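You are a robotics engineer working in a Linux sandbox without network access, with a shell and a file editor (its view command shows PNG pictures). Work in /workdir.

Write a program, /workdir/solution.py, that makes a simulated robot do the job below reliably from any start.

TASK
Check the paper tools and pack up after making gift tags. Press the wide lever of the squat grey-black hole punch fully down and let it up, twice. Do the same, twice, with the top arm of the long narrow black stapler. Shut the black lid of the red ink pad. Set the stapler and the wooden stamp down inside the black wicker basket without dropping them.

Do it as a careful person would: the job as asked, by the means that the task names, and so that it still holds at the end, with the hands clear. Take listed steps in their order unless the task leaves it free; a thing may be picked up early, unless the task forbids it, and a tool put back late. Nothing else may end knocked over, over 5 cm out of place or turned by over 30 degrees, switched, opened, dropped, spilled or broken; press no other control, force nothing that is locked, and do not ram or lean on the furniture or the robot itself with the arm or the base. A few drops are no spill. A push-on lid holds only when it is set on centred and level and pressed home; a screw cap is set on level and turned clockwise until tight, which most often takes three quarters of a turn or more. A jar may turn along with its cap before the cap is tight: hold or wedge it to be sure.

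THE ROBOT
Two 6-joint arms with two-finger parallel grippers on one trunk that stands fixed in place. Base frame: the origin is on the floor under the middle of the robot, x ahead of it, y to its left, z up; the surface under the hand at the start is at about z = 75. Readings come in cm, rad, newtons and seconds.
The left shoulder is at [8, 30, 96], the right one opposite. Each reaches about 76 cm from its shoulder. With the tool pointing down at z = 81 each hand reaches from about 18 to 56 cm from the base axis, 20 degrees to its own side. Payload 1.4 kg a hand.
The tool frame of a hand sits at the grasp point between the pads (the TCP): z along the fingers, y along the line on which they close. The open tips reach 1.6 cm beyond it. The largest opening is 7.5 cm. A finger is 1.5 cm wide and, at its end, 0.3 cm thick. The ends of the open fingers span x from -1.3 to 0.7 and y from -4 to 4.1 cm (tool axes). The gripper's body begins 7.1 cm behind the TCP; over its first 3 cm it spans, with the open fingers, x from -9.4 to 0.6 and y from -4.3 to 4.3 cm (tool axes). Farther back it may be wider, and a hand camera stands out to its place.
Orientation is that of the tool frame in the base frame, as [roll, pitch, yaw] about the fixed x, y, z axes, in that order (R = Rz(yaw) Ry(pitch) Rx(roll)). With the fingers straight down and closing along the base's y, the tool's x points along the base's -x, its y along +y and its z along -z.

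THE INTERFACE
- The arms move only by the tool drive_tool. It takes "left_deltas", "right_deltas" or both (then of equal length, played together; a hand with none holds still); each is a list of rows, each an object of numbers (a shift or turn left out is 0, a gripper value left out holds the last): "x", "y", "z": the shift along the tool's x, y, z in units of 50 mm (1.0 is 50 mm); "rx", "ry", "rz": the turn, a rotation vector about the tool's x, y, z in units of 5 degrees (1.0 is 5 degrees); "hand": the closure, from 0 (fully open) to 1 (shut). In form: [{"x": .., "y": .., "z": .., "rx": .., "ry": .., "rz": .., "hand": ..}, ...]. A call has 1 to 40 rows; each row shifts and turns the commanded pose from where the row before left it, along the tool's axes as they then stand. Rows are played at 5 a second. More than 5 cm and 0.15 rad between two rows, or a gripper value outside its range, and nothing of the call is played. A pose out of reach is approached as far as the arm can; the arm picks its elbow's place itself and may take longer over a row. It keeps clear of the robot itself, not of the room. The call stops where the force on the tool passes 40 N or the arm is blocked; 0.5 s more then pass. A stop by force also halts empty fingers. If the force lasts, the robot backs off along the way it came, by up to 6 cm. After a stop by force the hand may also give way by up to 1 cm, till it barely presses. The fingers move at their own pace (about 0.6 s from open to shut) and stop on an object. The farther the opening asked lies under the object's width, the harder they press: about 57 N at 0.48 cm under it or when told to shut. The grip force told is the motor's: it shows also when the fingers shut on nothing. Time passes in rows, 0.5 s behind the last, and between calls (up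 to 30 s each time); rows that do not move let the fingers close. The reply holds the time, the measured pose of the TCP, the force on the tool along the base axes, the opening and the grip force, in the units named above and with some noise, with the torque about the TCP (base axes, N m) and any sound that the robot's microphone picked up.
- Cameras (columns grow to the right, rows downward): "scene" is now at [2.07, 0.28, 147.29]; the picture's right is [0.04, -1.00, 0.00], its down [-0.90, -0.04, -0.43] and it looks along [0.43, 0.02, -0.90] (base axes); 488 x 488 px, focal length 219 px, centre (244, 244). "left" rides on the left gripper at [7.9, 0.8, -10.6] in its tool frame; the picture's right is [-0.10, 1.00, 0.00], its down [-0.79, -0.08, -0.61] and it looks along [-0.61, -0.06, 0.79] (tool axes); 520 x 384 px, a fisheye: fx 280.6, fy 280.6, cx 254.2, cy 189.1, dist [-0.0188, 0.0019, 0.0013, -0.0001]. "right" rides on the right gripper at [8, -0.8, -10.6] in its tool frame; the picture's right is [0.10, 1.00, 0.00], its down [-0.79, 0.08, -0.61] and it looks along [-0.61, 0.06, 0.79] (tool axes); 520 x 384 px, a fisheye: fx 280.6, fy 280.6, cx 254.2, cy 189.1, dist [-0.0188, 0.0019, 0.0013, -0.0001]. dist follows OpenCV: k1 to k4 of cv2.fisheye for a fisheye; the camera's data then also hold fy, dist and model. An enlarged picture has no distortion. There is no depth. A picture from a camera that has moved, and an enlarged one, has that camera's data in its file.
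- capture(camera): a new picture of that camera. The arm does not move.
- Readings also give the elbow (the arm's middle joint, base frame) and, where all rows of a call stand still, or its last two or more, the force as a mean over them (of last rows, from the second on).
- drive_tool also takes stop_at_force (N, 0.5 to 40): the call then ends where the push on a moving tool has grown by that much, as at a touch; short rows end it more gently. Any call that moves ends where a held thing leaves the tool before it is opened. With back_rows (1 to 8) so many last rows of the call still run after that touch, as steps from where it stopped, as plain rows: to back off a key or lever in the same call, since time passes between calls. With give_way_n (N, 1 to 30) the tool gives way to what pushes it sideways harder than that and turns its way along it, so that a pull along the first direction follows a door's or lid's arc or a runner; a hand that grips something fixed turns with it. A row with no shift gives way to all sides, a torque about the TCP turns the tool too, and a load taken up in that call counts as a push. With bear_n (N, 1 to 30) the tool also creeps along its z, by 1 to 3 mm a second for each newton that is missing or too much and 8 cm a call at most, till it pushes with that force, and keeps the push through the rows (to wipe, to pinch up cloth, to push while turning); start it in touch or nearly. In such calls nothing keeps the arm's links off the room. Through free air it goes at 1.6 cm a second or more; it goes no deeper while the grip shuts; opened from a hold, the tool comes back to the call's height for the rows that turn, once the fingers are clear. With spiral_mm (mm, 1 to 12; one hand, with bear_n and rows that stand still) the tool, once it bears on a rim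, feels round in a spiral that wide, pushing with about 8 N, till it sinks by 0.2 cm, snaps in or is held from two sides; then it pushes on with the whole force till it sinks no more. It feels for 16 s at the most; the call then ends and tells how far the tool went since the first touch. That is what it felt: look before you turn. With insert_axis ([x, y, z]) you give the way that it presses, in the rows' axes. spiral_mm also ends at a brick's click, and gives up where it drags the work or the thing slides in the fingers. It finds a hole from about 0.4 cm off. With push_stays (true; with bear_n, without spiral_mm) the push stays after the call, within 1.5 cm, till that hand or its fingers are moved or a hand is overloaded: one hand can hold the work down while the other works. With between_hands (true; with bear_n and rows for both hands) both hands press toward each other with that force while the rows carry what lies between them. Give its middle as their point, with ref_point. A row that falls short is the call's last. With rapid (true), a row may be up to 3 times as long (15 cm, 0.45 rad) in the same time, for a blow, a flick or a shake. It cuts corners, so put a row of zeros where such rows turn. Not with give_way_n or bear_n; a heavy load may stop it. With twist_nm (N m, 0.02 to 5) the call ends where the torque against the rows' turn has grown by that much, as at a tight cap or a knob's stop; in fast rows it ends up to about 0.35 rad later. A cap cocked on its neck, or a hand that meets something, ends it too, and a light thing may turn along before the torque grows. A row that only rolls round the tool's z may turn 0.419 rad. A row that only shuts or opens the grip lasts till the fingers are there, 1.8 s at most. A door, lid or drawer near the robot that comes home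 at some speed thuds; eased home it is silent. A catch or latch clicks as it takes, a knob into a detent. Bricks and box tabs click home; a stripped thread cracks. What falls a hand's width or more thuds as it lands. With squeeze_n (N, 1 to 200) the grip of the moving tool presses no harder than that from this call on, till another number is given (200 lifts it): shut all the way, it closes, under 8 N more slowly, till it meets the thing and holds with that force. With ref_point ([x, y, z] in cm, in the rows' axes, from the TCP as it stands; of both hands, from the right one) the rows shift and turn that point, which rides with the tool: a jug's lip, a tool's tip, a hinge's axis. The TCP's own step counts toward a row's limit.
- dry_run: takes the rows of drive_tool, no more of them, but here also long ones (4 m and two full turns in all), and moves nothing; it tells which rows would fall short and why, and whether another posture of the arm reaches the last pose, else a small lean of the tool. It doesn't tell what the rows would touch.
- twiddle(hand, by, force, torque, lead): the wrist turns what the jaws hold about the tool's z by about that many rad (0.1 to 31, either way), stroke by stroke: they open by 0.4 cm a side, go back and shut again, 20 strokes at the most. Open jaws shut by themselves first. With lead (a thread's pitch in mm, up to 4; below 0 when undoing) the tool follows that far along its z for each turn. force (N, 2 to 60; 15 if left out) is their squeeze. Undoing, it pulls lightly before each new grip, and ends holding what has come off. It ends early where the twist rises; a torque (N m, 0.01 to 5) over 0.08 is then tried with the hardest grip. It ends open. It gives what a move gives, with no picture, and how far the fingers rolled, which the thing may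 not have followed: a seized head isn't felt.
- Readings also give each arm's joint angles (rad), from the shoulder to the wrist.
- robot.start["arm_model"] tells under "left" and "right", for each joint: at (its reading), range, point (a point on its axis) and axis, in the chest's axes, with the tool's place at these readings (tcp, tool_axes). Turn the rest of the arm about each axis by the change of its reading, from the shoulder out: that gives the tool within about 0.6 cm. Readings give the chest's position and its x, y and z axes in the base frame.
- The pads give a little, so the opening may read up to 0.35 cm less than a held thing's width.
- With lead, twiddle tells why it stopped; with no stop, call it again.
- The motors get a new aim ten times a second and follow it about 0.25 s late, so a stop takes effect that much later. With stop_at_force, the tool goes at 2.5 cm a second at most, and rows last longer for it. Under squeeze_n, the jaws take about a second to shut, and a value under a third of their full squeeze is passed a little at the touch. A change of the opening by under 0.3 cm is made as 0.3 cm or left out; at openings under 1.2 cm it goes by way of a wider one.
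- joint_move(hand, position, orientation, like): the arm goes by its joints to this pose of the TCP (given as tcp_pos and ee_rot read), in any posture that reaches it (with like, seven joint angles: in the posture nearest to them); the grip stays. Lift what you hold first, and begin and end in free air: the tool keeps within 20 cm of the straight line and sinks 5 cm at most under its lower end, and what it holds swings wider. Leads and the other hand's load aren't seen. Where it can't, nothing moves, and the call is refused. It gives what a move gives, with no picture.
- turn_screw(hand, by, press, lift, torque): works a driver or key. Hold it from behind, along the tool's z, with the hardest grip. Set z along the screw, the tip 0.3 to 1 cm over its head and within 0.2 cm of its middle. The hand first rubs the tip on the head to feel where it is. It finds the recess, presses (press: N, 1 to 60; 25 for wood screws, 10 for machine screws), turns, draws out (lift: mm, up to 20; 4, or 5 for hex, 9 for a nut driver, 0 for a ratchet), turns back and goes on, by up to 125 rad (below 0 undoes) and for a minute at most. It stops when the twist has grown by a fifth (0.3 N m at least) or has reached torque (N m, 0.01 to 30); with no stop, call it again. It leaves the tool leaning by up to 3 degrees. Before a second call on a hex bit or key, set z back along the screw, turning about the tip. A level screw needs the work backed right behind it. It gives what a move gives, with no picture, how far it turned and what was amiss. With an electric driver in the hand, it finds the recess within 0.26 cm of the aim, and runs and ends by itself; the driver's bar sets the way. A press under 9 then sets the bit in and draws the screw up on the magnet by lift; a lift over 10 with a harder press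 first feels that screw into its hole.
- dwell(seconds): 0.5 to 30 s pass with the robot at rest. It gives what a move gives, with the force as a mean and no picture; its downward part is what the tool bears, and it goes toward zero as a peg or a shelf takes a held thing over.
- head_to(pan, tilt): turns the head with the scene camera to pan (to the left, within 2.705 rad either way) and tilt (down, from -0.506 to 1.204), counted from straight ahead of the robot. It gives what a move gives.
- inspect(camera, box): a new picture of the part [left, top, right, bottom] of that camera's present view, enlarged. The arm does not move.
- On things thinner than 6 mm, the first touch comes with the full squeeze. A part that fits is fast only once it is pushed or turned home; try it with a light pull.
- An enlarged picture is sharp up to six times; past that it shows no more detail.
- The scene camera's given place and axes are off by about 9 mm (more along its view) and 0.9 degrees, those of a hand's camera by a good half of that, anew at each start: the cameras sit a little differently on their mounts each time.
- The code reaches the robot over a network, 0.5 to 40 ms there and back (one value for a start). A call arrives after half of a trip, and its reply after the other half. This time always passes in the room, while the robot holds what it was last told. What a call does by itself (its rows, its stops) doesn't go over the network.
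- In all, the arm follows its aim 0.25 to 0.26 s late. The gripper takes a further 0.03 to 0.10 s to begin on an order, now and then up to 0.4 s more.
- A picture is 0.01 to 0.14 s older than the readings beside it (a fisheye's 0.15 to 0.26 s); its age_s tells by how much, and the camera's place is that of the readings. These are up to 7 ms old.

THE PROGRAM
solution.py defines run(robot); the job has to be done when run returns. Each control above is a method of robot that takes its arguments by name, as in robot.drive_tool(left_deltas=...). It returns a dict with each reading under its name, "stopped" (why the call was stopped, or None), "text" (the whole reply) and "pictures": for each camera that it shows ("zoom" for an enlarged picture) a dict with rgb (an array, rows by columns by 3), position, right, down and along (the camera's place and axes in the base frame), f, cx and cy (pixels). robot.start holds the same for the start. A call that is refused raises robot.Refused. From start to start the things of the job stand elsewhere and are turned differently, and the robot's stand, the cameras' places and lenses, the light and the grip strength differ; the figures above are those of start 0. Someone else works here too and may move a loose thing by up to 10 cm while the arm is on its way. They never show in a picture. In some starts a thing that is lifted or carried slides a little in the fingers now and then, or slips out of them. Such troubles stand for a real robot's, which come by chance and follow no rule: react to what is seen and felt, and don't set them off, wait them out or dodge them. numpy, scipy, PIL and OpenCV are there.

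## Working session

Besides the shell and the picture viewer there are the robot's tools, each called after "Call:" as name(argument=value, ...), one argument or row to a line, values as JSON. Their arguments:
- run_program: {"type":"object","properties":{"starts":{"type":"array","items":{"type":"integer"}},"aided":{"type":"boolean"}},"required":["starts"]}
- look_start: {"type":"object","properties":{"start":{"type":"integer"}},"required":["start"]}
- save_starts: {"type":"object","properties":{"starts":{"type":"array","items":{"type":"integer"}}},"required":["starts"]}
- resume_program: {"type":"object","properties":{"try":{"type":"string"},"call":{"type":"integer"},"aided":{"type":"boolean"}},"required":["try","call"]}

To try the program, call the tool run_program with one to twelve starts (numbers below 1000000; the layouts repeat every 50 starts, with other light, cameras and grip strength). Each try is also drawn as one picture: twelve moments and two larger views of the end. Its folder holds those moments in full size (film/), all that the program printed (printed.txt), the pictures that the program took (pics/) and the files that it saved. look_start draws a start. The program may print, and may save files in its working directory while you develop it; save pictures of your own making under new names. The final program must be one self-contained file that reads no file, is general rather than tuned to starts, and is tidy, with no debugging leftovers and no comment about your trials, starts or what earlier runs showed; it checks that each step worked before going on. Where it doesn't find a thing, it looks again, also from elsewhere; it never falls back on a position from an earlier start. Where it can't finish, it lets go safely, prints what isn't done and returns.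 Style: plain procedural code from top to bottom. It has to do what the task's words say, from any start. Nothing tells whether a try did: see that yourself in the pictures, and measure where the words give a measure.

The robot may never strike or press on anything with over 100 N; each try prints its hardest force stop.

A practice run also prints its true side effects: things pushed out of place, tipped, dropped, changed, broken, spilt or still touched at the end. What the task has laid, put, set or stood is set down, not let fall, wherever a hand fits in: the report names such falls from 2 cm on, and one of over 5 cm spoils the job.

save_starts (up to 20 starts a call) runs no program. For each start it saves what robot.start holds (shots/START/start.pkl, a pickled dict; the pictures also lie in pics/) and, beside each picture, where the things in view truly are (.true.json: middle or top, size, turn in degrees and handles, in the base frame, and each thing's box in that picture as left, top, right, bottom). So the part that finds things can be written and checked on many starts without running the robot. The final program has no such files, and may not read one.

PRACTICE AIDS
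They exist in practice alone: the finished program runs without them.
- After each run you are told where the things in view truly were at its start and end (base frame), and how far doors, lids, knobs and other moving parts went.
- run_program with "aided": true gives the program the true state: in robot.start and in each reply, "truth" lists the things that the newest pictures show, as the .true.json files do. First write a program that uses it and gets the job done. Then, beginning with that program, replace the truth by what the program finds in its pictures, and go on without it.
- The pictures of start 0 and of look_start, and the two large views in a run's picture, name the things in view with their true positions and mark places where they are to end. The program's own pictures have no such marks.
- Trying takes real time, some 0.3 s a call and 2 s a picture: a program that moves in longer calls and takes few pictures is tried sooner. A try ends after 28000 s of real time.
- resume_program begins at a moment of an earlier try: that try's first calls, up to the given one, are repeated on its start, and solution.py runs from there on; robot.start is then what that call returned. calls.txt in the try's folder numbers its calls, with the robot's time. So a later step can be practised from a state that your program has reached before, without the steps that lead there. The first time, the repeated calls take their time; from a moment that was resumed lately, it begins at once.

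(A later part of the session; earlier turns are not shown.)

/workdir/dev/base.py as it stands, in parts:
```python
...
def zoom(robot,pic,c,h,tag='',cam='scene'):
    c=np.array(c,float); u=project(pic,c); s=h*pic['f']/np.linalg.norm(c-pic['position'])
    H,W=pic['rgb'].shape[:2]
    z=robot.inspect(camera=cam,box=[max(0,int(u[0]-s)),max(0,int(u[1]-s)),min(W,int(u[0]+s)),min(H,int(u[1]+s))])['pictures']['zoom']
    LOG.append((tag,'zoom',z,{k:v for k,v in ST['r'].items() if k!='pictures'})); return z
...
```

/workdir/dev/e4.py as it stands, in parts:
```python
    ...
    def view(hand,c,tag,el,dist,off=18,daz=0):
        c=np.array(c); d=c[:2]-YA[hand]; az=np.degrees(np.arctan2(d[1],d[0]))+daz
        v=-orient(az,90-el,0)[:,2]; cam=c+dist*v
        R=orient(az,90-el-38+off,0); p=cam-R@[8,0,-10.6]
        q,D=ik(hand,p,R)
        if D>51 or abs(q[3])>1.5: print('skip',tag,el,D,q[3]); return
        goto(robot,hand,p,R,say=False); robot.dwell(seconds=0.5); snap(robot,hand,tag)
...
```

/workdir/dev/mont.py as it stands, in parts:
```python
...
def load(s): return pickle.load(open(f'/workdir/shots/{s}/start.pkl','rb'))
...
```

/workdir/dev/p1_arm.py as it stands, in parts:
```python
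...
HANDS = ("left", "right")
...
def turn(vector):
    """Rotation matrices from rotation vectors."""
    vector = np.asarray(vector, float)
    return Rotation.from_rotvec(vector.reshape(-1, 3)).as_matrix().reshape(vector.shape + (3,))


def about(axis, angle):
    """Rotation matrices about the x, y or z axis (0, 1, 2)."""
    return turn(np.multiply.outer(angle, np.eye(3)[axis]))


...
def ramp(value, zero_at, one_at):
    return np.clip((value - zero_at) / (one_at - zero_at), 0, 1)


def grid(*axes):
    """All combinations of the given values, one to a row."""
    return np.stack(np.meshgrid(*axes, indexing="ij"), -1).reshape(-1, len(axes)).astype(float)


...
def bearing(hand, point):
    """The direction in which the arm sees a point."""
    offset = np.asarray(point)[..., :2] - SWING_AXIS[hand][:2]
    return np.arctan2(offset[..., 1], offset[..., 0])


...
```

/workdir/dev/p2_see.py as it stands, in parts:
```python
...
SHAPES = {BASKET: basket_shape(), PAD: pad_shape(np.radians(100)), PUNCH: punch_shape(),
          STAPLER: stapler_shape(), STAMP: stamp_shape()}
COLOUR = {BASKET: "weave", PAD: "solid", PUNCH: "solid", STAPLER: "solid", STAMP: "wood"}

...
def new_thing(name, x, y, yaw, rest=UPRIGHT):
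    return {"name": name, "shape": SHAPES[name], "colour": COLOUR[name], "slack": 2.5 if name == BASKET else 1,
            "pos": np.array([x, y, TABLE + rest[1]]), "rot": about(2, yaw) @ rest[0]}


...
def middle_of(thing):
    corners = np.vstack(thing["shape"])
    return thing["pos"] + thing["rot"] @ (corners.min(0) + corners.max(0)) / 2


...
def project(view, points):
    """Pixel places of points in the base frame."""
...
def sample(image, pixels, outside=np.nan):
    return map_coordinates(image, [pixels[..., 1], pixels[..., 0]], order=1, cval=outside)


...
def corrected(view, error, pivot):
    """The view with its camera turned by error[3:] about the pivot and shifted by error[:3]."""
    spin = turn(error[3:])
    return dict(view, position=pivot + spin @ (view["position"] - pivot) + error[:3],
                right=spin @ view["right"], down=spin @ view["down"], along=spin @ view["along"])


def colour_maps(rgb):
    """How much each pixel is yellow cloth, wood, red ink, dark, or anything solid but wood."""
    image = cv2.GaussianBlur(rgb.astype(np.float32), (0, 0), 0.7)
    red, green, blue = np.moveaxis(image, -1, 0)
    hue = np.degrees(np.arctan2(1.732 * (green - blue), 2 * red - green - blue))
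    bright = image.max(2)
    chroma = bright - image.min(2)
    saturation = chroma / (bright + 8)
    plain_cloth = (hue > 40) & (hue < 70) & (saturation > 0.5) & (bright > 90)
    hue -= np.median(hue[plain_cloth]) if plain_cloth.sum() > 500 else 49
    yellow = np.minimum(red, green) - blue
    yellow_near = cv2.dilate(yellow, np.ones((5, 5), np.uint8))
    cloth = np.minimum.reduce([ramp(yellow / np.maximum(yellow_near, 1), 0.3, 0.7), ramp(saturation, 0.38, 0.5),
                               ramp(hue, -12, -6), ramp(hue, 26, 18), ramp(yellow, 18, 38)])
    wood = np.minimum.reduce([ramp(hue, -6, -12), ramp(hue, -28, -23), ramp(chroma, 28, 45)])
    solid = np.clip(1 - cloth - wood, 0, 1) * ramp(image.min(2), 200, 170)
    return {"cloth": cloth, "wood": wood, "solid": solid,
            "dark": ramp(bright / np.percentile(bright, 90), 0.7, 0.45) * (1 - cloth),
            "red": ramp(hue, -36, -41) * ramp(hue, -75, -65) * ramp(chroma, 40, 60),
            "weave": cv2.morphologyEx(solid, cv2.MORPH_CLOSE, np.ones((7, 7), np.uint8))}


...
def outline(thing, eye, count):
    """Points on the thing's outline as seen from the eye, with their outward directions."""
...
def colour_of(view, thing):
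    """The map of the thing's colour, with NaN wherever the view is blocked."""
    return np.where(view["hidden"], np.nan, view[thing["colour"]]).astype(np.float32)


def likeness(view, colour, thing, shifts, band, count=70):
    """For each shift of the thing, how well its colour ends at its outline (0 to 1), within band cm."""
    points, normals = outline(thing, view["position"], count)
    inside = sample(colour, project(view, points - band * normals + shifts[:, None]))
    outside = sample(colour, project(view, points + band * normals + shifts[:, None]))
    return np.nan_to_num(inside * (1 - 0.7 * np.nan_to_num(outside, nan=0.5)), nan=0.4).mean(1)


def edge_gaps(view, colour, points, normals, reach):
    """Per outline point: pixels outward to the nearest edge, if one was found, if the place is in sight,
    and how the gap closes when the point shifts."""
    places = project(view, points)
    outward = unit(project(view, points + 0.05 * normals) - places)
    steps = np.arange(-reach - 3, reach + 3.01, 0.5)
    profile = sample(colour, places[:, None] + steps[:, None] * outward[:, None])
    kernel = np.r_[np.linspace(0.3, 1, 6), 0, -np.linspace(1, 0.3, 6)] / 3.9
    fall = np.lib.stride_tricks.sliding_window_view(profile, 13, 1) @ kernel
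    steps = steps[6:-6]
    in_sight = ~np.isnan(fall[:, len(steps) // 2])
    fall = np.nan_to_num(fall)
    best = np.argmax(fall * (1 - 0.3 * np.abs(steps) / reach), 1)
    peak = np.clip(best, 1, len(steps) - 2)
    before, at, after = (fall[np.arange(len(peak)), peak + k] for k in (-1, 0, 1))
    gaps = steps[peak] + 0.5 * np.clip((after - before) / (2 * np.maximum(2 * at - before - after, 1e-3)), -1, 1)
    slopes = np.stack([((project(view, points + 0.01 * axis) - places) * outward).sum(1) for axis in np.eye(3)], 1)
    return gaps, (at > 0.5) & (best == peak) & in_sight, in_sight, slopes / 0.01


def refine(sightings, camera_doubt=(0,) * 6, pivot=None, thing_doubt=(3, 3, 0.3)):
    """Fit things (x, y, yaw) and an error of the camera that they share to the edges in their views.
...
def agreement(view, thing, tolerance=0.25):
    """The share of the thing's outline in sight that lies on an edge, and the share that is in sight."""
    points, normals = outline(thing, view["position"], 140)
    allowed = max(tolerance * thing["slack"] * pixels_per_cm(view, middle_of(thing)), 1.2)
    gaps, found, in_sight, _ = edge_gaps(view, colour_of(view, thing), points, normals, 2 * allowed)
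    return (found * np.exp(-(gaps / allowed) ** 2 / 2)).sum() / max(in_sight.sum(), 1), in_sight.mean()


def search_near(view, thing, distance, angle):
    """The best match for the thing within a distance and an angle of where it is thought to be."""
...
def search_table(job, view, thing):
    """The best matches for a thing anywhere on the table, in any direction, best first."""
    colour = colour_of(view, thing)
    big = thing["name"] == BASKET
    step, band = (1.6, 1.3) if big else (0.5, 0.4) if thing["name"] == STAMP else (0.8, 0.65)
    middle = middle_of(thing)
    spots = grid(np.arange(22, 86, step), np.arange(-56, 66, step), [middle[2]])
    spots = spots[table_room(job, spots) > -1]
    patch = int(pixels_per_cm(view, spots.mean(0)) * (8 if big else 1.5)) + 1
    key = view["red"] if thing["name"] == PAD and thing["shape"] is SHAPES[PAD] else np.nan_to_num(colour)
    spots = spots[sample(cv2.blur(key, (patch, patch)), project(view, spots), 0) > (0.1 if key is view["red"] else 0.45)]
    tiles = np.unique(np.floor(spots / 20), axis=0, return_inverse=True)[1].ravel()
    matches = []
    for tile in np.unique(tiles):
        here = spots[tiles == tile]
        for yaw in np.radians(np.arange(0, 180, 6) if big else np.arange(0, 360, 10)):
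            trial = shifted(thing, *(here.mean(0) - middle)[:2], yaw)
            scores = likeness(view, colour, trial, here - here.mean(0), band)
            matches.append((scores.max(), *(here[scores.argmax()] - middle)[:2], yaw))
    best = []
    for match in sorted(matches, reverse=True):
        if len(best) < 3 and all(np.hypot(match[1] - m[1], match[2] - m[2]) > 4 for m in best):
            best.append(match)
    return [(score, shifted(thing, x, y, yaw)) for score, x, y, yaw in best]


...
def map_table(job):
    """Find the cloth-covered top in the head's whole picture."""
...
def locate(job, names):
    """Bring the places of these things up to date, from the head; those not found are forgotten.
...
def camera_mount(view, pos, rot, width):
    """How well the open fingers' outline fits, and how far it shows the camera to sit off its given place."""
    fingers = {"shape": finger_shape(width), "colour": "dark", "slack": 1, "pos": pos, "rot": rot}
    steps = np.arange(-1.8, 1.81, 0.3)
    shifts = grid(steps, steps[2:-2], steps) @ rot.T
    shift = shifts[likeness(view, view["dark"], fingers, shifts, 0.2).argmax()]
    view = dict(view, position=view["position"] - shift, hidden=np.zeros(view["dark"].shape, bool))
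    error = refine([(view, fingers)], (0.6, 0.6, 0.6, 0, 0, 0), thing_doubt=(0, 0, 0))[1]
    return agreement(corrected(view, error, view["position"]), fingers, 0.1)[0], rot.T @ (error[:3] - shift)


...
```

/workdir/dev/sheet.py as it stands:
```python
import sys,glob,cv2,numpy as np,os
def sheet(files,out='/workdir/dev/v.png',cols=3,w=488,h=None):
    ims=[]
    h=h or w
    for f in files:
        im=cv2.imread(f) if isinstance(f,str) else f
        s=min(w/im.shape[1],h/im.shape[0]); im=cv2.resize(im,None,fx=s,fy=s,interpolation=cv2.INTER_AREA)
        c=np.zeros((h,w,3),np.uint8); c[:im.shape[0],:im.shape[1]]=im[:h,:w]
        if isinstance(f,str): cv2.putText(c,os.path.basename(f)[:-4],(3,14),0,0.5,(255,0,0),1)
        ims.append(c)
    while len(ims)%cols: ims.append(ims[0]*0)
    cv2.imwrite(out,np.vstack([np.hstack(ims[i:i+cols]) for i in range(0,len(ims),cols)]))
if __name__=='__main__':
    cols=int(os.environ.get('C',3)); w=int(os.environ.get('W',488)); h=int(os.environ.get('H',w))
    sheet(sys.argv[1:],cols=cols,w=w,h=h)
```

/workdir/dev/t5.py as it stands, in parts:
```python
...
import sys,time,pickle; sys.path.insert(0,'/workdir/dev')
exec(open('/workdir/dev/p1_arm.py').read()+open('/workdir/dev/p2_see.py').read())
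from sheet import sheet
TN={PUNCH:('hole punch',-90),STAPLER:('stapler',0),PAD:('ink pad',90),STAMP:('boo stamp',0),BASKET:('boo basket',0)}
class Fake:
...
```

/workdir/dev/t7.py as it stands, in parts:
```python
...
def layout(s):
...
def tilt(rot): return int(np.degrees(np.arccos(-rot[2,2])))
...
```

```bash
cd /workdir; for s in 3 20 21; do echo == $s; sed -n '/ lid /,$p' runs/012_start$s/log.txt | head -16|cut -c1-170; done; for s in 1 4 26; do echo == $s; grep -E "press|STOP|MOVED|ROUTE|pick|down|plan" runs/012_start$s/log.txt|cut -c1-150; done
```

```text
== 3
157 lid 83 -0.0 None
163 locate 85 asket[-0.3,0.4]0 k pad[-0.1,0.3]0 punch[0.1,0.2]0 apler[0,0.4]0 stamp[0.1,0.4]10
163 locate 87 asket[-0.3,0.4]0 k pad[-0.1,0.3]0 punch[0.1,0.2]0 apler[0,0.4]0 stamp[0.1,0.4]10
180 sight 92 left None [0.54,1] mount 0.5 [0,-0.1,-0.6]
180 plan 92 stapler None
192 locate 95 asket[-0.3,0.4]0 k pad[-0.1,0.3]0 punch[0.1,0.2]0 apler[0,0.4]0 stamp[0.1,0.4]10
209 sight 100 left None [0.52,1] mount 0.5 [0,-0.1,-0.6]
209 plan 100 stapler None
220 locate 103 asket[-0.3,0.4]0 k pad[-0.1,0.3]0 punch[0.1,0.2]0 apler[0,0.4]0 stamp[0.1,0.4]10
238 sight 108 left None [0.53,1] mount 0.5 [0,-0.1,-0.6]
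238 plan 108 stapler None
249 locate 111 asket[-0.3,0.4]0 k pad[-0.1,0.3]0 punch[0.1,0.2]0 apler[0,0.4]0 stamp[0.1,0.4]10
266 sight 116 left None [0.52,1] mount 0.5 [0,-0.1,-0.6]
266 plan 116 stapler None
278 locate 119 asket[-0.3,0.4]0 k pad[-0.1,0.3]0 punch[0.1,0.2]0 apler[0,0.4]0 stamp[0.1,0.4]10
295 sight 124 left None [0.54,1] mount 0.5 [0,-0.1,-0.6]
== 20
215 lid 100 -0.0 None
222 locate 102 asket[-0.2,-0]0 k pad[-0.1,-0.1]0 punch[0,-0.1]0 apler[0.1,0.1]0 stamp[0.3,0]0
222 locate 104 asket[-0.2,0]0 k pad[-0.1,-0.1]0 punch[0,-0.1]0 apler[0.1,0.1]0 stamp[0.3,0]-0
241 sight 109 left apler[0.7,-1.4]4 [0.88,1] mount 0.4 [0.1,0.6,-0.8]
241 plan 109 stapler (left,(8.4),12,True)
255 pick 119 stapler True w 3.73 [55.5,4.9,80] 4
264 locate 121 asket[-0.1,-0.1]0
272 down 125 True cost 1.4 dz [0.3,0,-0.5] F [1,0,-0] w 3.73 apler[-0.1,0.4]2 [75.6,79.1] 4 -0.0
280 locate 129 asket[-0.1,-0.1]0 k pad[-0,-0.2]0 punch[0.1,-0.2]0 stamp[0.4,-0.1]-0
304 sight 134 left None [0.39,1] mount 0.4 [0.1,0.6,-0.8]
304 plan 134 stamp None
317 locate 137 asket[-0.1,-0.1]0 k pad[-0,-0.2]0 punch[0.1,-0.2]0 stamp[0.4,-0.1]1
341 sight 142 left None [0.39,1] mount 0.4 [0.1,0.6,-0.8]
341 plan 142 stamp None
354 locate 145 asket[-0.1,-0.1]-0 k pad[-0,-0.2]0 punch[0.1,-0.2]0 stamp[0.4,-0.1]0
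378 sight 150 left None [0.38,1] mount 0.4 [0.1,0.6,-0.8]
== 21
177 lid 98 -0.0 None
184 locate 105 asket[-0.3,1]-0 k pad[0.9,-0.3]180 None apler[-0.3,0.6]-0 stamp[0,0.7]1
184 plan 106 ink pad None
184 locate 112 asket[-0.3,1]-0 k pad[0.9,-0.3]180 None apler[-0.3,0.6]-0 stamp[0,0.7]1
184 plan 113 ink pad None
184 locate 119 asket[-0.3,1]-0 k pad[0.9,-0.3]180 None apler[-0.3,0.6]-0 stamp[0,0.7]1
184 plan 120 ink pad None
184 locate 126 asket[-0.3,1]-0 k pad[0.9,-0.3]180 None apler[-0.3,0.6]-0 stamp[0,0.7]0
184 plan 127 ink pad None
184 end calls 127 wall 211
== 1
32 plan 26 hole punch (right,(0.1),10,)
54 press True 5.24 [6.12/14N/9.0,5.49/19N/13.6,4.97/24N/16.0,4.84/26N/16.0] up -0.0 -0.0
73 press True 5.24 [6.06/15N/9.7,5.46/19N/13.8,4.96/23N/16.0,4.86/27N/16.0] up -0.0 -0.0
91 plan 50 stapler (left,(0.6),17,)
111 press True 4.27 [4.78/14N/5.4,3.94/19N/9.0,3.77/23N/9.0] up -0.0 -0.0
130 press True 4.27 [4.64/14N/6.0,3.96/18N/9.0,3.72/23N/9.0] up -0.0 -0.0
152 plan 78 ink pad (right,(5.5),50,)
203 plan 93 stapler (left,(1.8),25,True)
214 pick 99 stapler True w 3.41 [56.6,8.9,77.3] 4
232 down 106 True cost 1.4 dz [0.4,0.1,0] F [0,-0,-1] w 3.41 apler[-0.5,-0.2]-2 [75.6,79.1] 2 -0.0
266 plan 115 stamp (right,(12.8),60,False)
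284 pick 122 stamp True w 2.62 [69.5,-2,79.1] 3
295 down 127 True cost 1.3 dz [0.1,0.3,-0.5] F [0,1,-1] w 2.62 stamp[-1.4,1]-1 [75,82.4] 4 -0.0
330 plan 137 stamp (left,(2.4),4,True)
344 pick 146 stamp True w 2.69 [44,11.7,80.8] 1
366 down 153 True cost 3.7 dz [0.2,-0.1,0.2] F [2,1,0] w 2.7 stamp[-0.5,-0]-2 [75.6,83.3] 5 -0.0
== 4
29 plan 22 hole punch (right,(0.1),8,)
51 press True 5.24 [5.93/14N/8.4,5.30/20N/13.1,4.96/23N/16.0,4.75/26N/16.0] up -0.0 -0.0
70 press True 5.24 [5.96/14N/8.1,5.32/19N/13.4,4.94/23N/16.0,4.75/25N/16.0] up -0.0 -0.0
89 plan 49 stapler (left,(0.5),12,)
111 press True 4.27 [4.99/14N/4.5,4.23/19N/8.1,3.93/23N/9.0,3.78/26N/9.0] up -0.0 -0.0
129 press True 4.27 [4.96/13N/4.5,4.25/18N/7.8,3.89/22N/9.0,3.71/26N/9.0] up -0.0 -0.0
149 plan 76 ink pad (right,(5.0),45,)
203 plan 93 stapler (right,(13.1),10,False)
221 pick 100 stapler True w 3.38 [49.1,-0.6,78.1] 2
228 down 105 True cost 3.3 dz [-0.1,-0.1,1.5] F [-1,-0,-1] w 3.38 apler[0.3,0.2]1 [76.5,79.8] 0 -0.0
257 plan 115 stapler (left,(3.0),15,True)
268 pick 122 stapler True w 3.38 [46.8,0.3,78.1] 4
282 down 128 True cost 1.7 dz [0.3,0,-0] F [5,-0,1] w 3.38 apler[-0.3,-0.4]-1 [75.6,79.1] 2 -0.0
320 plan 137 stamp (left,(13.8),59,False)
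344 pick 147 stamp True w 2.7 [70.8,6.7,79.9] 1
353 down 150 True cost 3.6 dz [0.5,0.1,-0.1] F [-0,1,0] w 2.7 stamp[-0.9,-0.6]-3 [75,82.3] 2 -0.0
390 plan 160 stamp (left,(2.1),10,True)
405 pick 169 stamp True w 2.63 [43.6,1.1,80.6] 1
419 down 174 True cost 2.0 dz [0.1,-0.1,-0.1] F [1,0,1] w 2.63 stamp[0.1,0.1]-1 [75.6,82.9] 1 -0.0
== 26
28 plan 22 hole punch (right,(0.1),8,)
48 press True 5.24 [5.68/13N/10.3,5.07/18N/16.0,4.97/23N/16.0] up -0.0 -0.0
64 press True 5.24 [5.72/13N/10.2,5.06/20N/16.0,5.02/23N/16.0] up -0.0 -0.0
84 plan 48 stapler (left,(1.3),20,)
105 press True 4.27 [4.86/13N/4.9,4.06/19N/8.8,3.90/23N/9.0] up -0.0 -0.0
121 press True 4.27 [4.82/13N/5.1,4.00/18N/9.0,3.85/24N/9.0] up -0.0 -0.0
142 plan 73 ink pad (right,(4.9),45,)
195 plan 92 stapler (right,(15.6),40,False)
211 pick 99 stapler True w 3.5 [52.1,1.1,77.2] 2
228 down 104 True cost 3.8 dz [0.4,0.3,-0.4] F [2,2,-2] w 3.5 apler[-0.2,-0.9]1 [75,78.3] 1 -0.0
261 plan 116 stapler (left,(2.2),35,True)
274 pick 125 stapler True w 3.47 [47,1.9,77.5] 4
289 down 131 True cost 1.6 dz [0.3,0,0] F [-1,-0,0] w 3.47 apler[0.2,-0]2 [75.6,79] 1 -0.0
329 plan 141 stamp (left,(12.3),54,False)
349 pick 149 stamp True w 2.72 [67.6,4.9,79.2] 3
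358 down 152 True cost 1.0 dz [0.7,-0.3,0.4] F [-1,-0,-1] w 2.72 stamp[-1.6,0.2]-1 [75,82.3] 1 -0.0
402 plan 170 stamp (left,(4.6),4,True)
416 pick 179 stamp True w 2.62 [44.1,0.2,80] 2
440 down 185 True cost 4.2 dz [-0.1,-0.1,-0.3] F [1,-0,0] w 2.62 stamp[0.2,0.6]2 [75.6,83.1] 4 -0.0
```

```bash
cd /workdir; C=3 W=520 H=440 python3 dev/sheet.py runs/012_start3/v092_hand.jpg runs/012_start20/v134_hand.jpg $(ls runs/012_start21/v*_head.jpg | sed -n '4p;5p') $(ls runs/012_start21/pics/*zoom* | grep png | tail -2); sed -n '1,40p' runs/012_start21/log.txt | grep -E "locate|lid|sight|SND" | cut -c1-150
```

```text
17 locate 21 asket[-0.6,-2.5]-0 k pad[0.1,-3.1]0 None apler[-0.5,-2.7]-0 stamp[-0.2,-2.8]-0
24 locate 26 asket[0,-2.5]-0 k pad[0.6,-3.3]2 punch[0.3,-3.3]1 apler[0,-2.9]-0 stamp[0.4,-2.8]1
31 sight 30 right punch[-0,0.1]1 [0.82,0.86] mount 0.47 [-0.6,0.1,-0.4]
34 sight 34 right punch[-0.2,0.1]1 [0.79,0.83] mount 0.47 [-0.6,0.1,-0.4]
46   SND 42 thud
61   SND 51 thud
73 locate 57 asket[-0.3,0.9]-0 k pad[0.3,0]2 None apler[-0.3,0.4]-0 stamp[0,0.5]1
91 sight 62 left apler[-0.3,0.6]5 [0.92,1] mount 0.37 [0.4,0.2,-1.1]
102   SND 70 thud
120   SND 79 thud
141 locate 86 asket[-0.3,0.9]-0 k pad[0.3,0.1]2 None apler[-0.3,0.5]-0 stamp[0,0.6]1
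152 sight 91 right k pad[0.1,0.6]0 [0.64,0.88] mount 0.47 [-0.6,0.1,-0.4]
166   SND 96 click
177 lid 98 -0.0 None
184 locate 105 asket[-0.3,1]-0 k pad[0.9,-0.3]180 None apler[-0.3,0.6]-0 stamp[0,0.7]1
184 locate 112 asket[-0.3,1]-0 k pad[0.9,-0.3]180 None apler[-0.3,0.6]-0 stamp[0,0.7]1
184 locate 119 asket[-0.3,1]-0 k pad[0.9,-0.3]180 None apler[-0.3,0.6]-0 stamp[0,0.7]1
184 locate 126 asket[-0.3,1]-0 k pad[0.9,-0.3]180 None apler[-0.3,0.6]-0 stamp[0,0.7]0
```

View /workdir/dev/v.png

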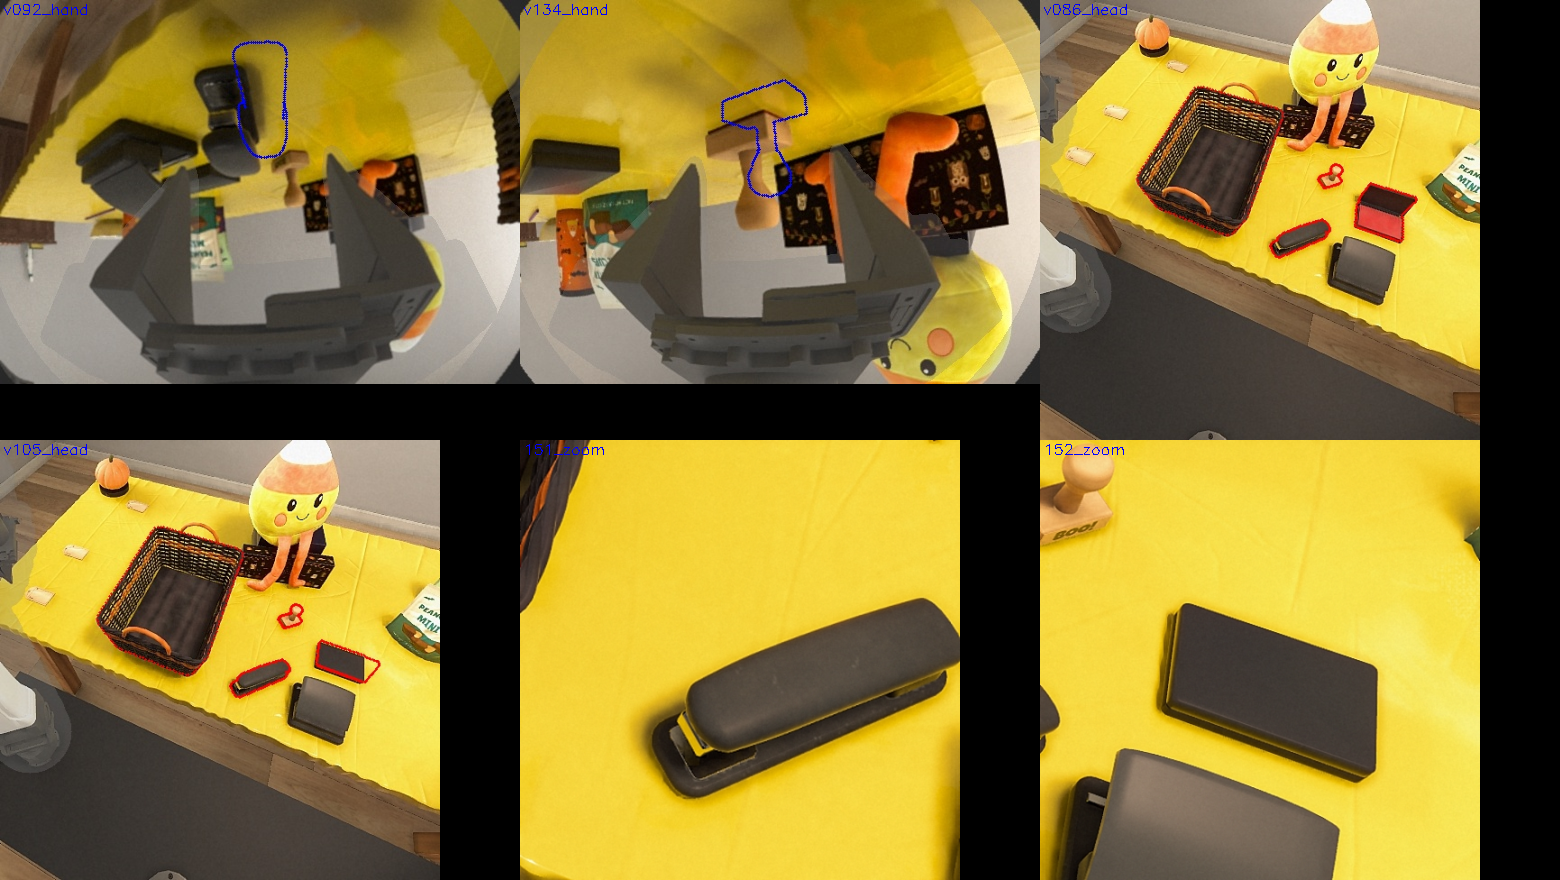

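```bash
cd /workdir; ls runs/012_start21/pics | head -30 | tr '\n' ' '; cat runs/012_start21/pics/010_zoom.json | head -c 500; cat > dev/t6.py <<'EOF'
exec(open('/workdir/dev/t7.py').read().split("if __name__")[0])
from sheet import sheet
ims=[]
def maps(v): return (np.dstack([v['solid'],v['cloth'],v['wood']])*255).astype(np.uint8)
for f in('012_start3/s092','012_start20/s134'):
    v,(pos,rot),th=pickle.load(open(f'/workdir/runs/{f}.pkl','rb')); v.update(colour_maps(v['rgb']))
    t1=search_near(v,th,4.,15); (t2,),e=refine([(v,t1)],(0,0,.3,.05,.05,0),pos)
    print((t1['pos']-th['pos']).round(1),(t2['pos']-th['pos']).round(1),e.round(3),(pos-middle_of(th)).round(1))
    im=v['rgb'][...,::-1].copy()
    for t,vv,c in((th,v,(255,0,0)),(t1,v,(0,255,0)),(t2,corrected(v,e,pos),(0,0,255))):
        for q in project(vv,outline(t,vv['position'],140)[0]): cv2.circle(im,tuple(q.astype(int).tolist()),1,c,-1)
    ims+=[im,maps(v)]
for f in sorted(glob.glob('/workdir/runs/012_start21/pics/*zoom.png'))[4:8:3]:
    im=cv2.imread(f); ims+=[im,maps(colour_maps(im[...,::-1]))]
sheet(ims,cols=4,w=420,h=380)
EOF
python3 dev/t6.py
```

```text
000_left.json 000_left.png 000_right.json 000_right.png 000_scene.json 000_scene.png 006_left.json 006_left.png 012_right.json 012_right.png 014_scene.json 014_scene.png 015_zoom.json 015_zoom.png 016_zoom.json 016_zoom.png 017_zoom.json 017_zoom.png 018_zoom.json 018_zoom.png 019_zoom.json 019_zoom.png 020_zoom.json 020_zoom.png 021_zoom.json 021_zoom.png 022_zoom.json 022_zoom.png 023_zoom.json 023_zoom.png [ 1.5 -4.   0. ] [ 0.7 -3.9  0. ] [ 0.    -0.    -0.07  -0.008  0.074  0.   ] [-8.   4.3  7.1]
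[ 4. -4.  0.] [ 3.7 -3.6  0. ] [ 0.    -0.    -0.061  0.036  0.043 -0.   ] [-4.3  2.3  2.9]cat: runs/012_start21/pics/010_zoom.json: No such file or directory
```

View /workdir/dev/v.png

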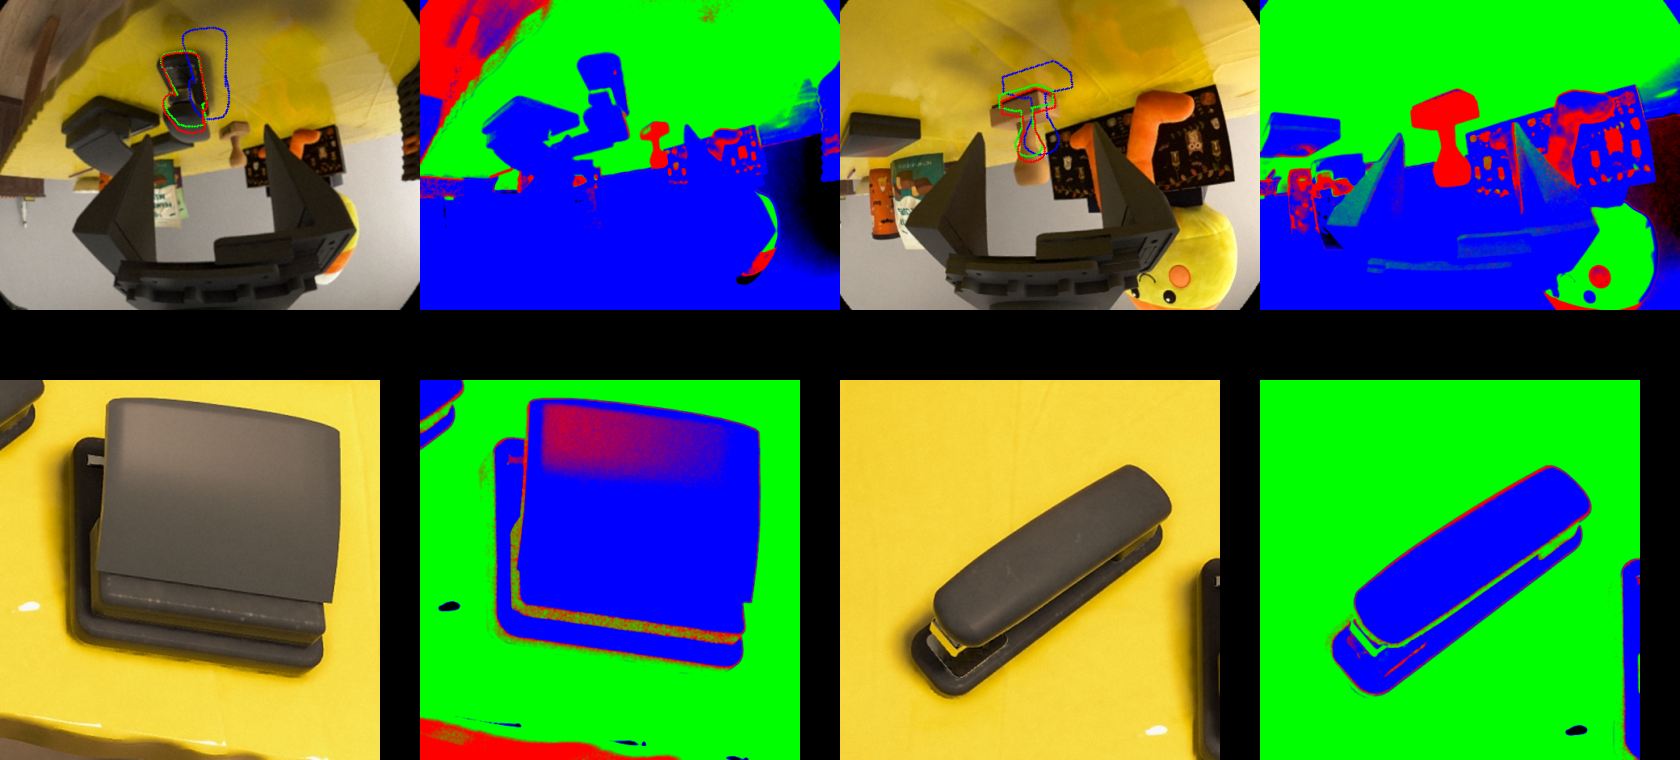

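```bash
cd /workdir; python3 - <<'EOF'
s=open('dev/p2_see.py').read()
s=s.replace('COLOUR = {BASKET: "weave", PAD: "solid", PUNCH: "solid", STAPLER: "solid", STAMP: "wood"}',
 'COLOURS = {BASKET: ["weave"], STAMP: ["wood"], **dict.fromkeys((PAD, PUNCH, STAPLER), ["solid", "dark"])}')
s=s.replace('"colour": COLOUR[name]','"colours": COLOURS[name]').replace('"colour": "dark"','"colours": ["dark"]')
s=s.replace("ramp(hue, -28, -23), ramp(chroma, 28, 45)])","ramp(hue, -28, -23), ramp(chroma, 28, 45),\n                              ramp(saturation, 0.24, 0.32)])")
s=s.replace('''    """The map of the thing's colour, with NaN wherever the view is blocked."""
    return np.where(view["hidden"], np.nan, view[thing["colour"]]).astype(np.float32)''','''    """The maps in which the thing stands out, with NaN wherever the view is blocked."""
    return [np.where(view["hidden"], np.nan, view[colour]).astype(np.float32) for colour in thing["colours"]]''')
s=s.replace('''    inside = sample(colour, project(view, points - band * normals + shifts[:, None]))
    outside = sample(colour, project(view, points + band * normals + shifts[:, None]))
    return np.nan_to_num(inside * (1 - 0.7 * np.nan_to_num(outside, nan=0.5)), nan=0.4).mean(1)''','''    inside, outside = (project(view, points + side * band * normals + shifts[:, None]) for side in (-1, 1))
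    contrast = [sample(image, inside) * (1 - 0.7 * np.nan_to_num(sample(image, outside), nan=0.5)) for image in colour]
    return np.nan_to_num(np.max(contrast, 0), nan=0.4).mean(1)''')
s=s.replace('''    profile = sample(colour, places[:, None] + steps[:, None] * outward[:, None])
''','''    profiles = np.array([sample(image, places[:, None] + steps[:, None] * outward[:, None]) for image in colour])
''').replace("fall = np.lib.stride_tricks.sliding_window_view(profile, 13, 1) @ kernel","fall = (np.lib.stride_tricks.sliding_window_view(profiles, 13, 2) @ kernel).max(0)")
s=s.replace("else np.nan_to_num(colour)","else np.nan_to_num(colour[0])").replace('likeness(view, view["dark"], fingers','likeness(view, [view["dark"]], fingers')
open('dev/p2_see.py','w').write(s)
EOF
cat > dev/t9.py <<'EOF'
# true error of the hand camera: all things fixed at their true places
exec(open('/workdir/dev/t7.py').read().split("if __name__")[0])
from sheet import sheet
import re
from scipy.optimize import minimize
ims=[]
for f in sorted(glob.glob('/workdir/runs/012_start*/s[0-9]*.pkl'))+sorted(glob.glob('/workdir/runs/011_start17/s[0-9]*.pkl')):
    s=int(re.search(r'start(\d+)',f)[1]); v,(pos,rot),th=pickle.load(open(f,'rb')); v.update(colour_maps(v['rgb']))
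    job,T=layout(s); tr=job['things'][th['name']]
    if np.linalg.norm(tr['pos']-th['pos'])>3.5: continue
    key=(s,th['name'],tilt(rot))
    if key in globals().setdefault('seen',set()): continue
    seen.add(key)
    st=np.arange(-2.4,2.5,.4); sh=grid(st,st,st); lk=likeness(v,colour_of(v,tr),tr,sh,.4); b=sh[lk.argmax()]
    v2=dict(v,position=v['position']-b)
    others=[job['things'][n] for n in (PUNCH,STAMP) if n!=th['name'] and agreement(v2,job['things'][n])[1]>.5]
    mid=middle_of(tr)
    _,e=refine([(v2,tr)],(1,1,1,.06,.06,.06),mid,(0,0,0)); v3=corrected(v2,e,mid)
    hand='left' if np.dot(v['position']-pos,rot[:,1])>0 else 'right'
    R=about(2,bearing(hand,pos)); tcp=mid+turn(e[3:])@(pos-b-mid)+e[:3]-pos
    print(s,th['name'][-5:],hand[0],'tilt',tilt(rot),'reach',int(np.linalg.norm((pos-SWING_AXIS[hand])[:2])),'at thing',((e[:3]-b)@R).round(1),'tcp',(tcp@R).round(1),'rot',np.degrees(e[3:]@R).round(0),round(agreement(v3,tr)[0],2))
EOF
python3 dev/t9.py
```

```text
1 punch r tilt 11 reach 41 at thing [-0.8 -0.9 -1. ] tcp [-0.3 -0.8 -0.6] rot [-2.  3.  3.] 0.95
1 apler l tilt 13 reach 50 at thing [ 0.   0.2 -0.4] tcp [-0.3 -0.1 -0.5] rot [ 0. -1.  3.] 0.96
1 k pad r tilt 50 reach 54 at thing [ 0.  -0.6 -1.8] tcp [ 0.3 -0.6 -1.5] rot [-2.  4.  2.] 0.72
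1 apler l tilt 30 reach 51 at thing [ 0.2 -0.  -0.2] tcp [ 0.1 -0.2 -0.3] rot [-0. -2.  2.] 0.96
1 stamp r tilt 57 reach 65 at thing [ 0.1 -1.3 -2.4] tcp [ 0.9 -1.1 -1.8] rot [-1.  7. -1.] 0.74
20 punch r tilt 8 reach 39 at thing [-0.   0.1 -0.4] tcp [ 0.2  0.  -0.4] rot [ 0.  1. -0.] 0.9
20 apler l tilt 13 reach 47 at thing [-1.   1.3 -1.2] tcp [-0.5  1.2 -0.9] rot [ 3.  4. -3.] 0.99
20 k pad r tilt 40 reach 50 at thing [-0.1  0.  -0.1] tcp [ 0. -0. -0.] rot [1. 1. 0.] 0.79
20 stamp l tilt 51 reach 62 at thing [ 0.3  1.  -2.7] tcp [ 0.5  0.9 -1.9] rot [ 4.  8. -0.] 0.92
20 stamp l tilt 50 reach 62 at thing [ 0.4  0.9 -2.6] tcp [ 0.5  0.8 -1.9] rot [ 4.  8. -0.] 0.91
21 punch r tilt 8 reach 29 at thing [ 0.2 -0.5 -0.2] tcp [0.2 0.  0.1] rot [-4.  1. -1.] 0.92
21 apler l tilt 13 reach 43 at thing [-2.6 -0.6  2.1] tcp [-2.5 -0.7  2.2] rot [ 1.  1. -2.] 0.65
21 k pad r tilt 45 reach 43 at thing [-0.2 -0.7  0. ] tcp [ 0.  -0.5  0.5] rot [-2.  3. -0.] 0.74
26 punch r tilt 8 reach 40 at thing [ 0.5 -0.  -0.1] tcp [ 0.2  0.1 -0.1] rot [-0. -2. -3.] 0.93
26 apler l tilt 21 reach 51 at thing [ 0.  -0.7 -0.2] tcp [-0.6 -1.1 -0.7] rot [ 4. -3. -2.] 0.93
26 k pad r tilt 45 reach 53 at thing [-0.   0.1  0.9] tcp [-0.1  0.   0.9] rot [ 2. -0. -2.] 0.82
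26 apler r tilt 40 reach 54 at thing [-0.2  0.3 -0.5] tcp [-0.4  0.4 -0.5] rot [-0. -1. -2.] 0.74
26 stamp l tilt 60 reach 61 at thing [ 0.5  0.2 -0. ] tcp [0.8 0.3 0.7] rot [-2.  6. -0.] 0.64
3 punch r tilt 8 reach 40 at thing [ 0.1 -0.1 -0.3] tcp [ 0.3 -0.1 -0.3] rot [ 0.  2. -1.] 0.83
3 apler r tilt 8 reach 44 at thing [ 0.  -0.1 -0.3] tcp [-0.2 -0.2 -0.3] rot [ 1. -1. -1.] 0.97
3 k pad r tilt 45 reach 51 at thing [-0.  -0.2  0. ] tcp [ 0.  -0.2  0. ] rot [ 1.  1. -1.] 0.69
3 apler l tilt 45 reach 55 at thing [-1.   1.8 -2.4] tcp [-0.6  1.8 -1.6] rot [0. 5. 0.] 0.77
4 punch r tilt 11 reach 41 at thing [ 0.  -0.2 -0.4] tcp [ 0.1 -0.  -0.4] rot [-1.  0. -0.] 0.82
4 apler l tilt 8 reach 50 at thing [-0.2  0.3 -0.6] tcp [-0.1  0.3 -0.5] rot [-0.  1.  1.] 0.98
4 k pad r tilt 45 reach 53 at thing [ 0.1 -0.3 -0.4] tcp [ 0.3 -0.5 -0.3] rot [1. 2. 1.] 0.9
4 apler r tilt 10 reach 51 at thing [ 0.1 -0.1 -0.8] tcp [-0.1 -0.3 -0.9] rot [ 2. -1. -0.] 0.96
4 apler l tilt 15 reach 47 at thing [ 2.4 -0.2  2.6] tcp [ 2.4 -0.2  2.6] rot [-0.  0. -1.] 0.14
4 stamp l tilt 61 reach 61 at thing [-0.2  0.1 -0.8] tcp [ 0.1 -0.3 -0.7] rot [1. 1. 2.] 0.63
17 punch r tilt 8 reach 34 at thing [ 0.8  0.1 -0.1] tcp [ 0.3  0.1 -0.2] rot [-1. -3.  3.] 0.85
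17 apler r tilt 7 reach 37 at thing [ 0.9  0.3 -0. ] tcp [ 0.2  0.3 -0.3] rot [-1. -4.  2.] 0.94
17 k pad r tilt 29 reach 49 at thing [ 0.3 -0.2  0.7] tcp [ 0.1 -0.2  0.6] rot [-1. -1.  2.] 0.93
17 apler l tilt 20 reach 49 at thing [ 0.3  0.  -0.2] tcp [ 0.  -0.1 -0.4] rot [ 1. -1. -2.] 0.9
17 stamp r tilt 40 reach 58 at thing [0.2 0.3 0.6] tcp [0.  0.4 0.4] rot [-2. -2.  1.] 0.76
```

```bash
cd /workdir; cat > dev/t10.py <<'EOF'
exec(open('/workdir/dev/t7.py').read().split("if __name__")[0])
import re
def pics(d,hand):
    for f in sorted(glob.glob(f'{d}/pics/*_{hand}.json'))[1:]:
        if 'true' in f: continue
        j=json.load(open(f)); yield f,j
if __name__=='__main__':
  for d in sorted(glob.glob('/workdir/runs/012_start*'))+['/workdir/runs/011_start17','/workdir/runs/010_start8']:
    R={}
    for f in sorted(glob.glob(d+'/s[0-9]*.pkl'))[:6]:
        v,(pos,rot),th=pickle.load(open(f,'rb')); v.update(colour_maps(v['rgb']))
        hand='left' if np.dot(v['right'],rot[:,0])<0 else 'right'
        v['position']=pos+rot@[8,.8 if hand=='left' else -.8,-10.6]
        a=camera_mount(v,pos,rot,7.5)
        im=cv2.GaussianBlur(v['rgb'].astype(np.float32),(0,0),.7); b=im[...,:2].mean(2)
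        v2=dict(v,dark=np.clip(1.6*(0.9-b/np.percentile(b,90)),0,1.3))
        c=camera_mount(v2,pos,rot,7.5)
        R.setdefault(hand,[]).append(np.r_[a[0],a[1]@[-.61,0,.79],c[0],c[1]@[-.61,0,.79]])
    for h in R: r=np.array(R[h]).round(2); print(d[-7:],h[0],r[:,0],r[:,1],'|',r[:,2],r[:,3])
EOF
python3 dev/t10.py
```

```text
_start1 r [0.31 0.39 0.52] [-1.44 -1.5  -1.47] | [0.26 0.4  0.49] [-1.36 -1.4  -1.48]
_start1 l [0.49 0.39 0.48] [ 0.03 -0.03  0.04] | [0.47 0.41 0.4 ] [-0.02 -0.05 -0.04]
start20 r [0.25 0.35 0.34] [-0.47 -0.43 -0.45] | [0.16 0.17 0.3 ] [-0.54  0.59 -0.36]
start20 l [0.33 0.4  0.37] [-0.84 -0.82 -0.92] | [0.32 0.3  0.29] [-0.89  0.44 -0.98]
start21 r [0.34 0.24 0.17] [0.11 0.04 0.7 ] | [0.29 0.18 0.25] [ 0.05 -0.03 -0.08]
start21 l [0.38] [-1.02] | [0.34] [-1.12]
start26 r [0.25 0.43 0.12] [-0.19 -0.12 -0.95] | [0.2  0.47 0.09] [-0.21 -0.18  1.41]
start26 l [0.4  0.34 0.25] [0.17 0.07 0.31] | [0.37 0.27 0.24] [0.14 0.1  0.09]
_start3 r [0.32 0.39 0.3 ] [-1.58 -1.44 -1.11] | [0.28 0.34 0.24] [-1.5  -1.58 -0.99]
_start3 l [0.33 0.34 0.34] [-0.64 -0.63 -0.63] | [0.28 0.28 0.27] [-0.53 -0.54 -0.53]
_start4 r [0.27 0.25 0.34] [0.2  0.7  0.24] | [0.24 0.45 0.19] [0.22 0.13 0.2 ]
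_start4 l [0.4  0.35 0.46] [1.   0.96 0.86] | [0.35 0.31 0.4 ] [0.92 0.94 0.9 ]
start17 r [0.32 0.42 0.26 0.3 ] [-0.03 -0.03  0.34 -0.04] | [0.26 0.31 0.17 0.19] [-0.08 -0.2   0.35 -0.07]
start17 l [0.37 0.32] [ 0.03 -0.19] | [0.31 0.19] [-0.08 -0.22]
_start8 r [0.32 0.3 ] [1.13 0.9 ] | [0.22 0.26] [1.   0.95]
_start8 l [0.48 0.46 0.54] [0.45 0.43 0.41] | [0.45 0.43 0.42] [0.39 0.38 0.28]
```

```bash
cd /workdir; cat > dev/t6.py <<'EOF'
src=open('/workdir/dev/t5.py').read().split('ims=[]')[0]
exec(src)
for s in (1,3,4,6,8,12,17,23):
    L=pickle.load(open(f'/workdir/runs/008_start{s}/log.pkl','rb')); T=L[-1][2]; rb=Fake(L); out=[]
    for e0 in (1e-9,0):
        job=dict(robot=rb,reading=L[0][3],head_picture=L[0][2],head_error=np.zeros(6)+e0,things={},packed={},load={h:np.zeros((0,4)) for h in HANDS},aim={})
        map_table(job); locate(job,list(SHAPES))
        E=np.array([job['things'][n]['pos'][:2]-T[TN[n][0]]['centre'][:2] for n in SHAPES])
        out.append(f"punch {E[2].round(1)} rel {np.linalg.norm(E-E[2],axis=1).round(1)}")
    print(s,' | '.join(out))
EOF
python3 dev/t6.py
```

```text
1 punch [-1.2 -0.9] rel [0.6 7.4 0.  0.3 0.3] | punch [-0.8 -0.3] rel [0.4 7.5 0.  0.2 0.2]
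3 punch [0.3 0.6] rel [0.3 0.2 0.  0.1 0.2] | punch [ 0.1 -0.2] rel [0.5 0.1 0.  0.2 0.2]
4 punch [1.5 2.2] rel [0.6 0.3 0.  0.2 0.7] | punch [1.1 0.8] rel [0.7 0.2 0.  0.2 0.5]
6 punch [ 0.9 -0.7] rel [0.4 0.7 0.  0.5 0.2] | punch [ 0.9 -1.7] rel [0.6 0.5 0.  0.6 0.3]
8 punch [-0.8  1.6] rel [0.4 7.1 0.  0.3 0.4] | punch [-1.2  0.6] rel [0.7 7.1 0.  0.4 0.6]
12 punch [ 0.8 -0.8] rel [0.6 0.1 0.  0.3 0.2] | punch [ 0.6 -1.4] rel [0.5 0.2 0.  0.4 0.2]
17 punch [-1.2  0.8] rel [0.3 0.1 0.  0.1 0.3] | punch [-0.2  0.1] rel [0.6 0.3 0.  0.2 0.4]
23 punch [ 0.5 -0. ] rel [0.9 7.5 0.  0.2 0.7] | punch [-0.7 -1.3] rel [0.4 7.3 0.  0.2 0.1]
```

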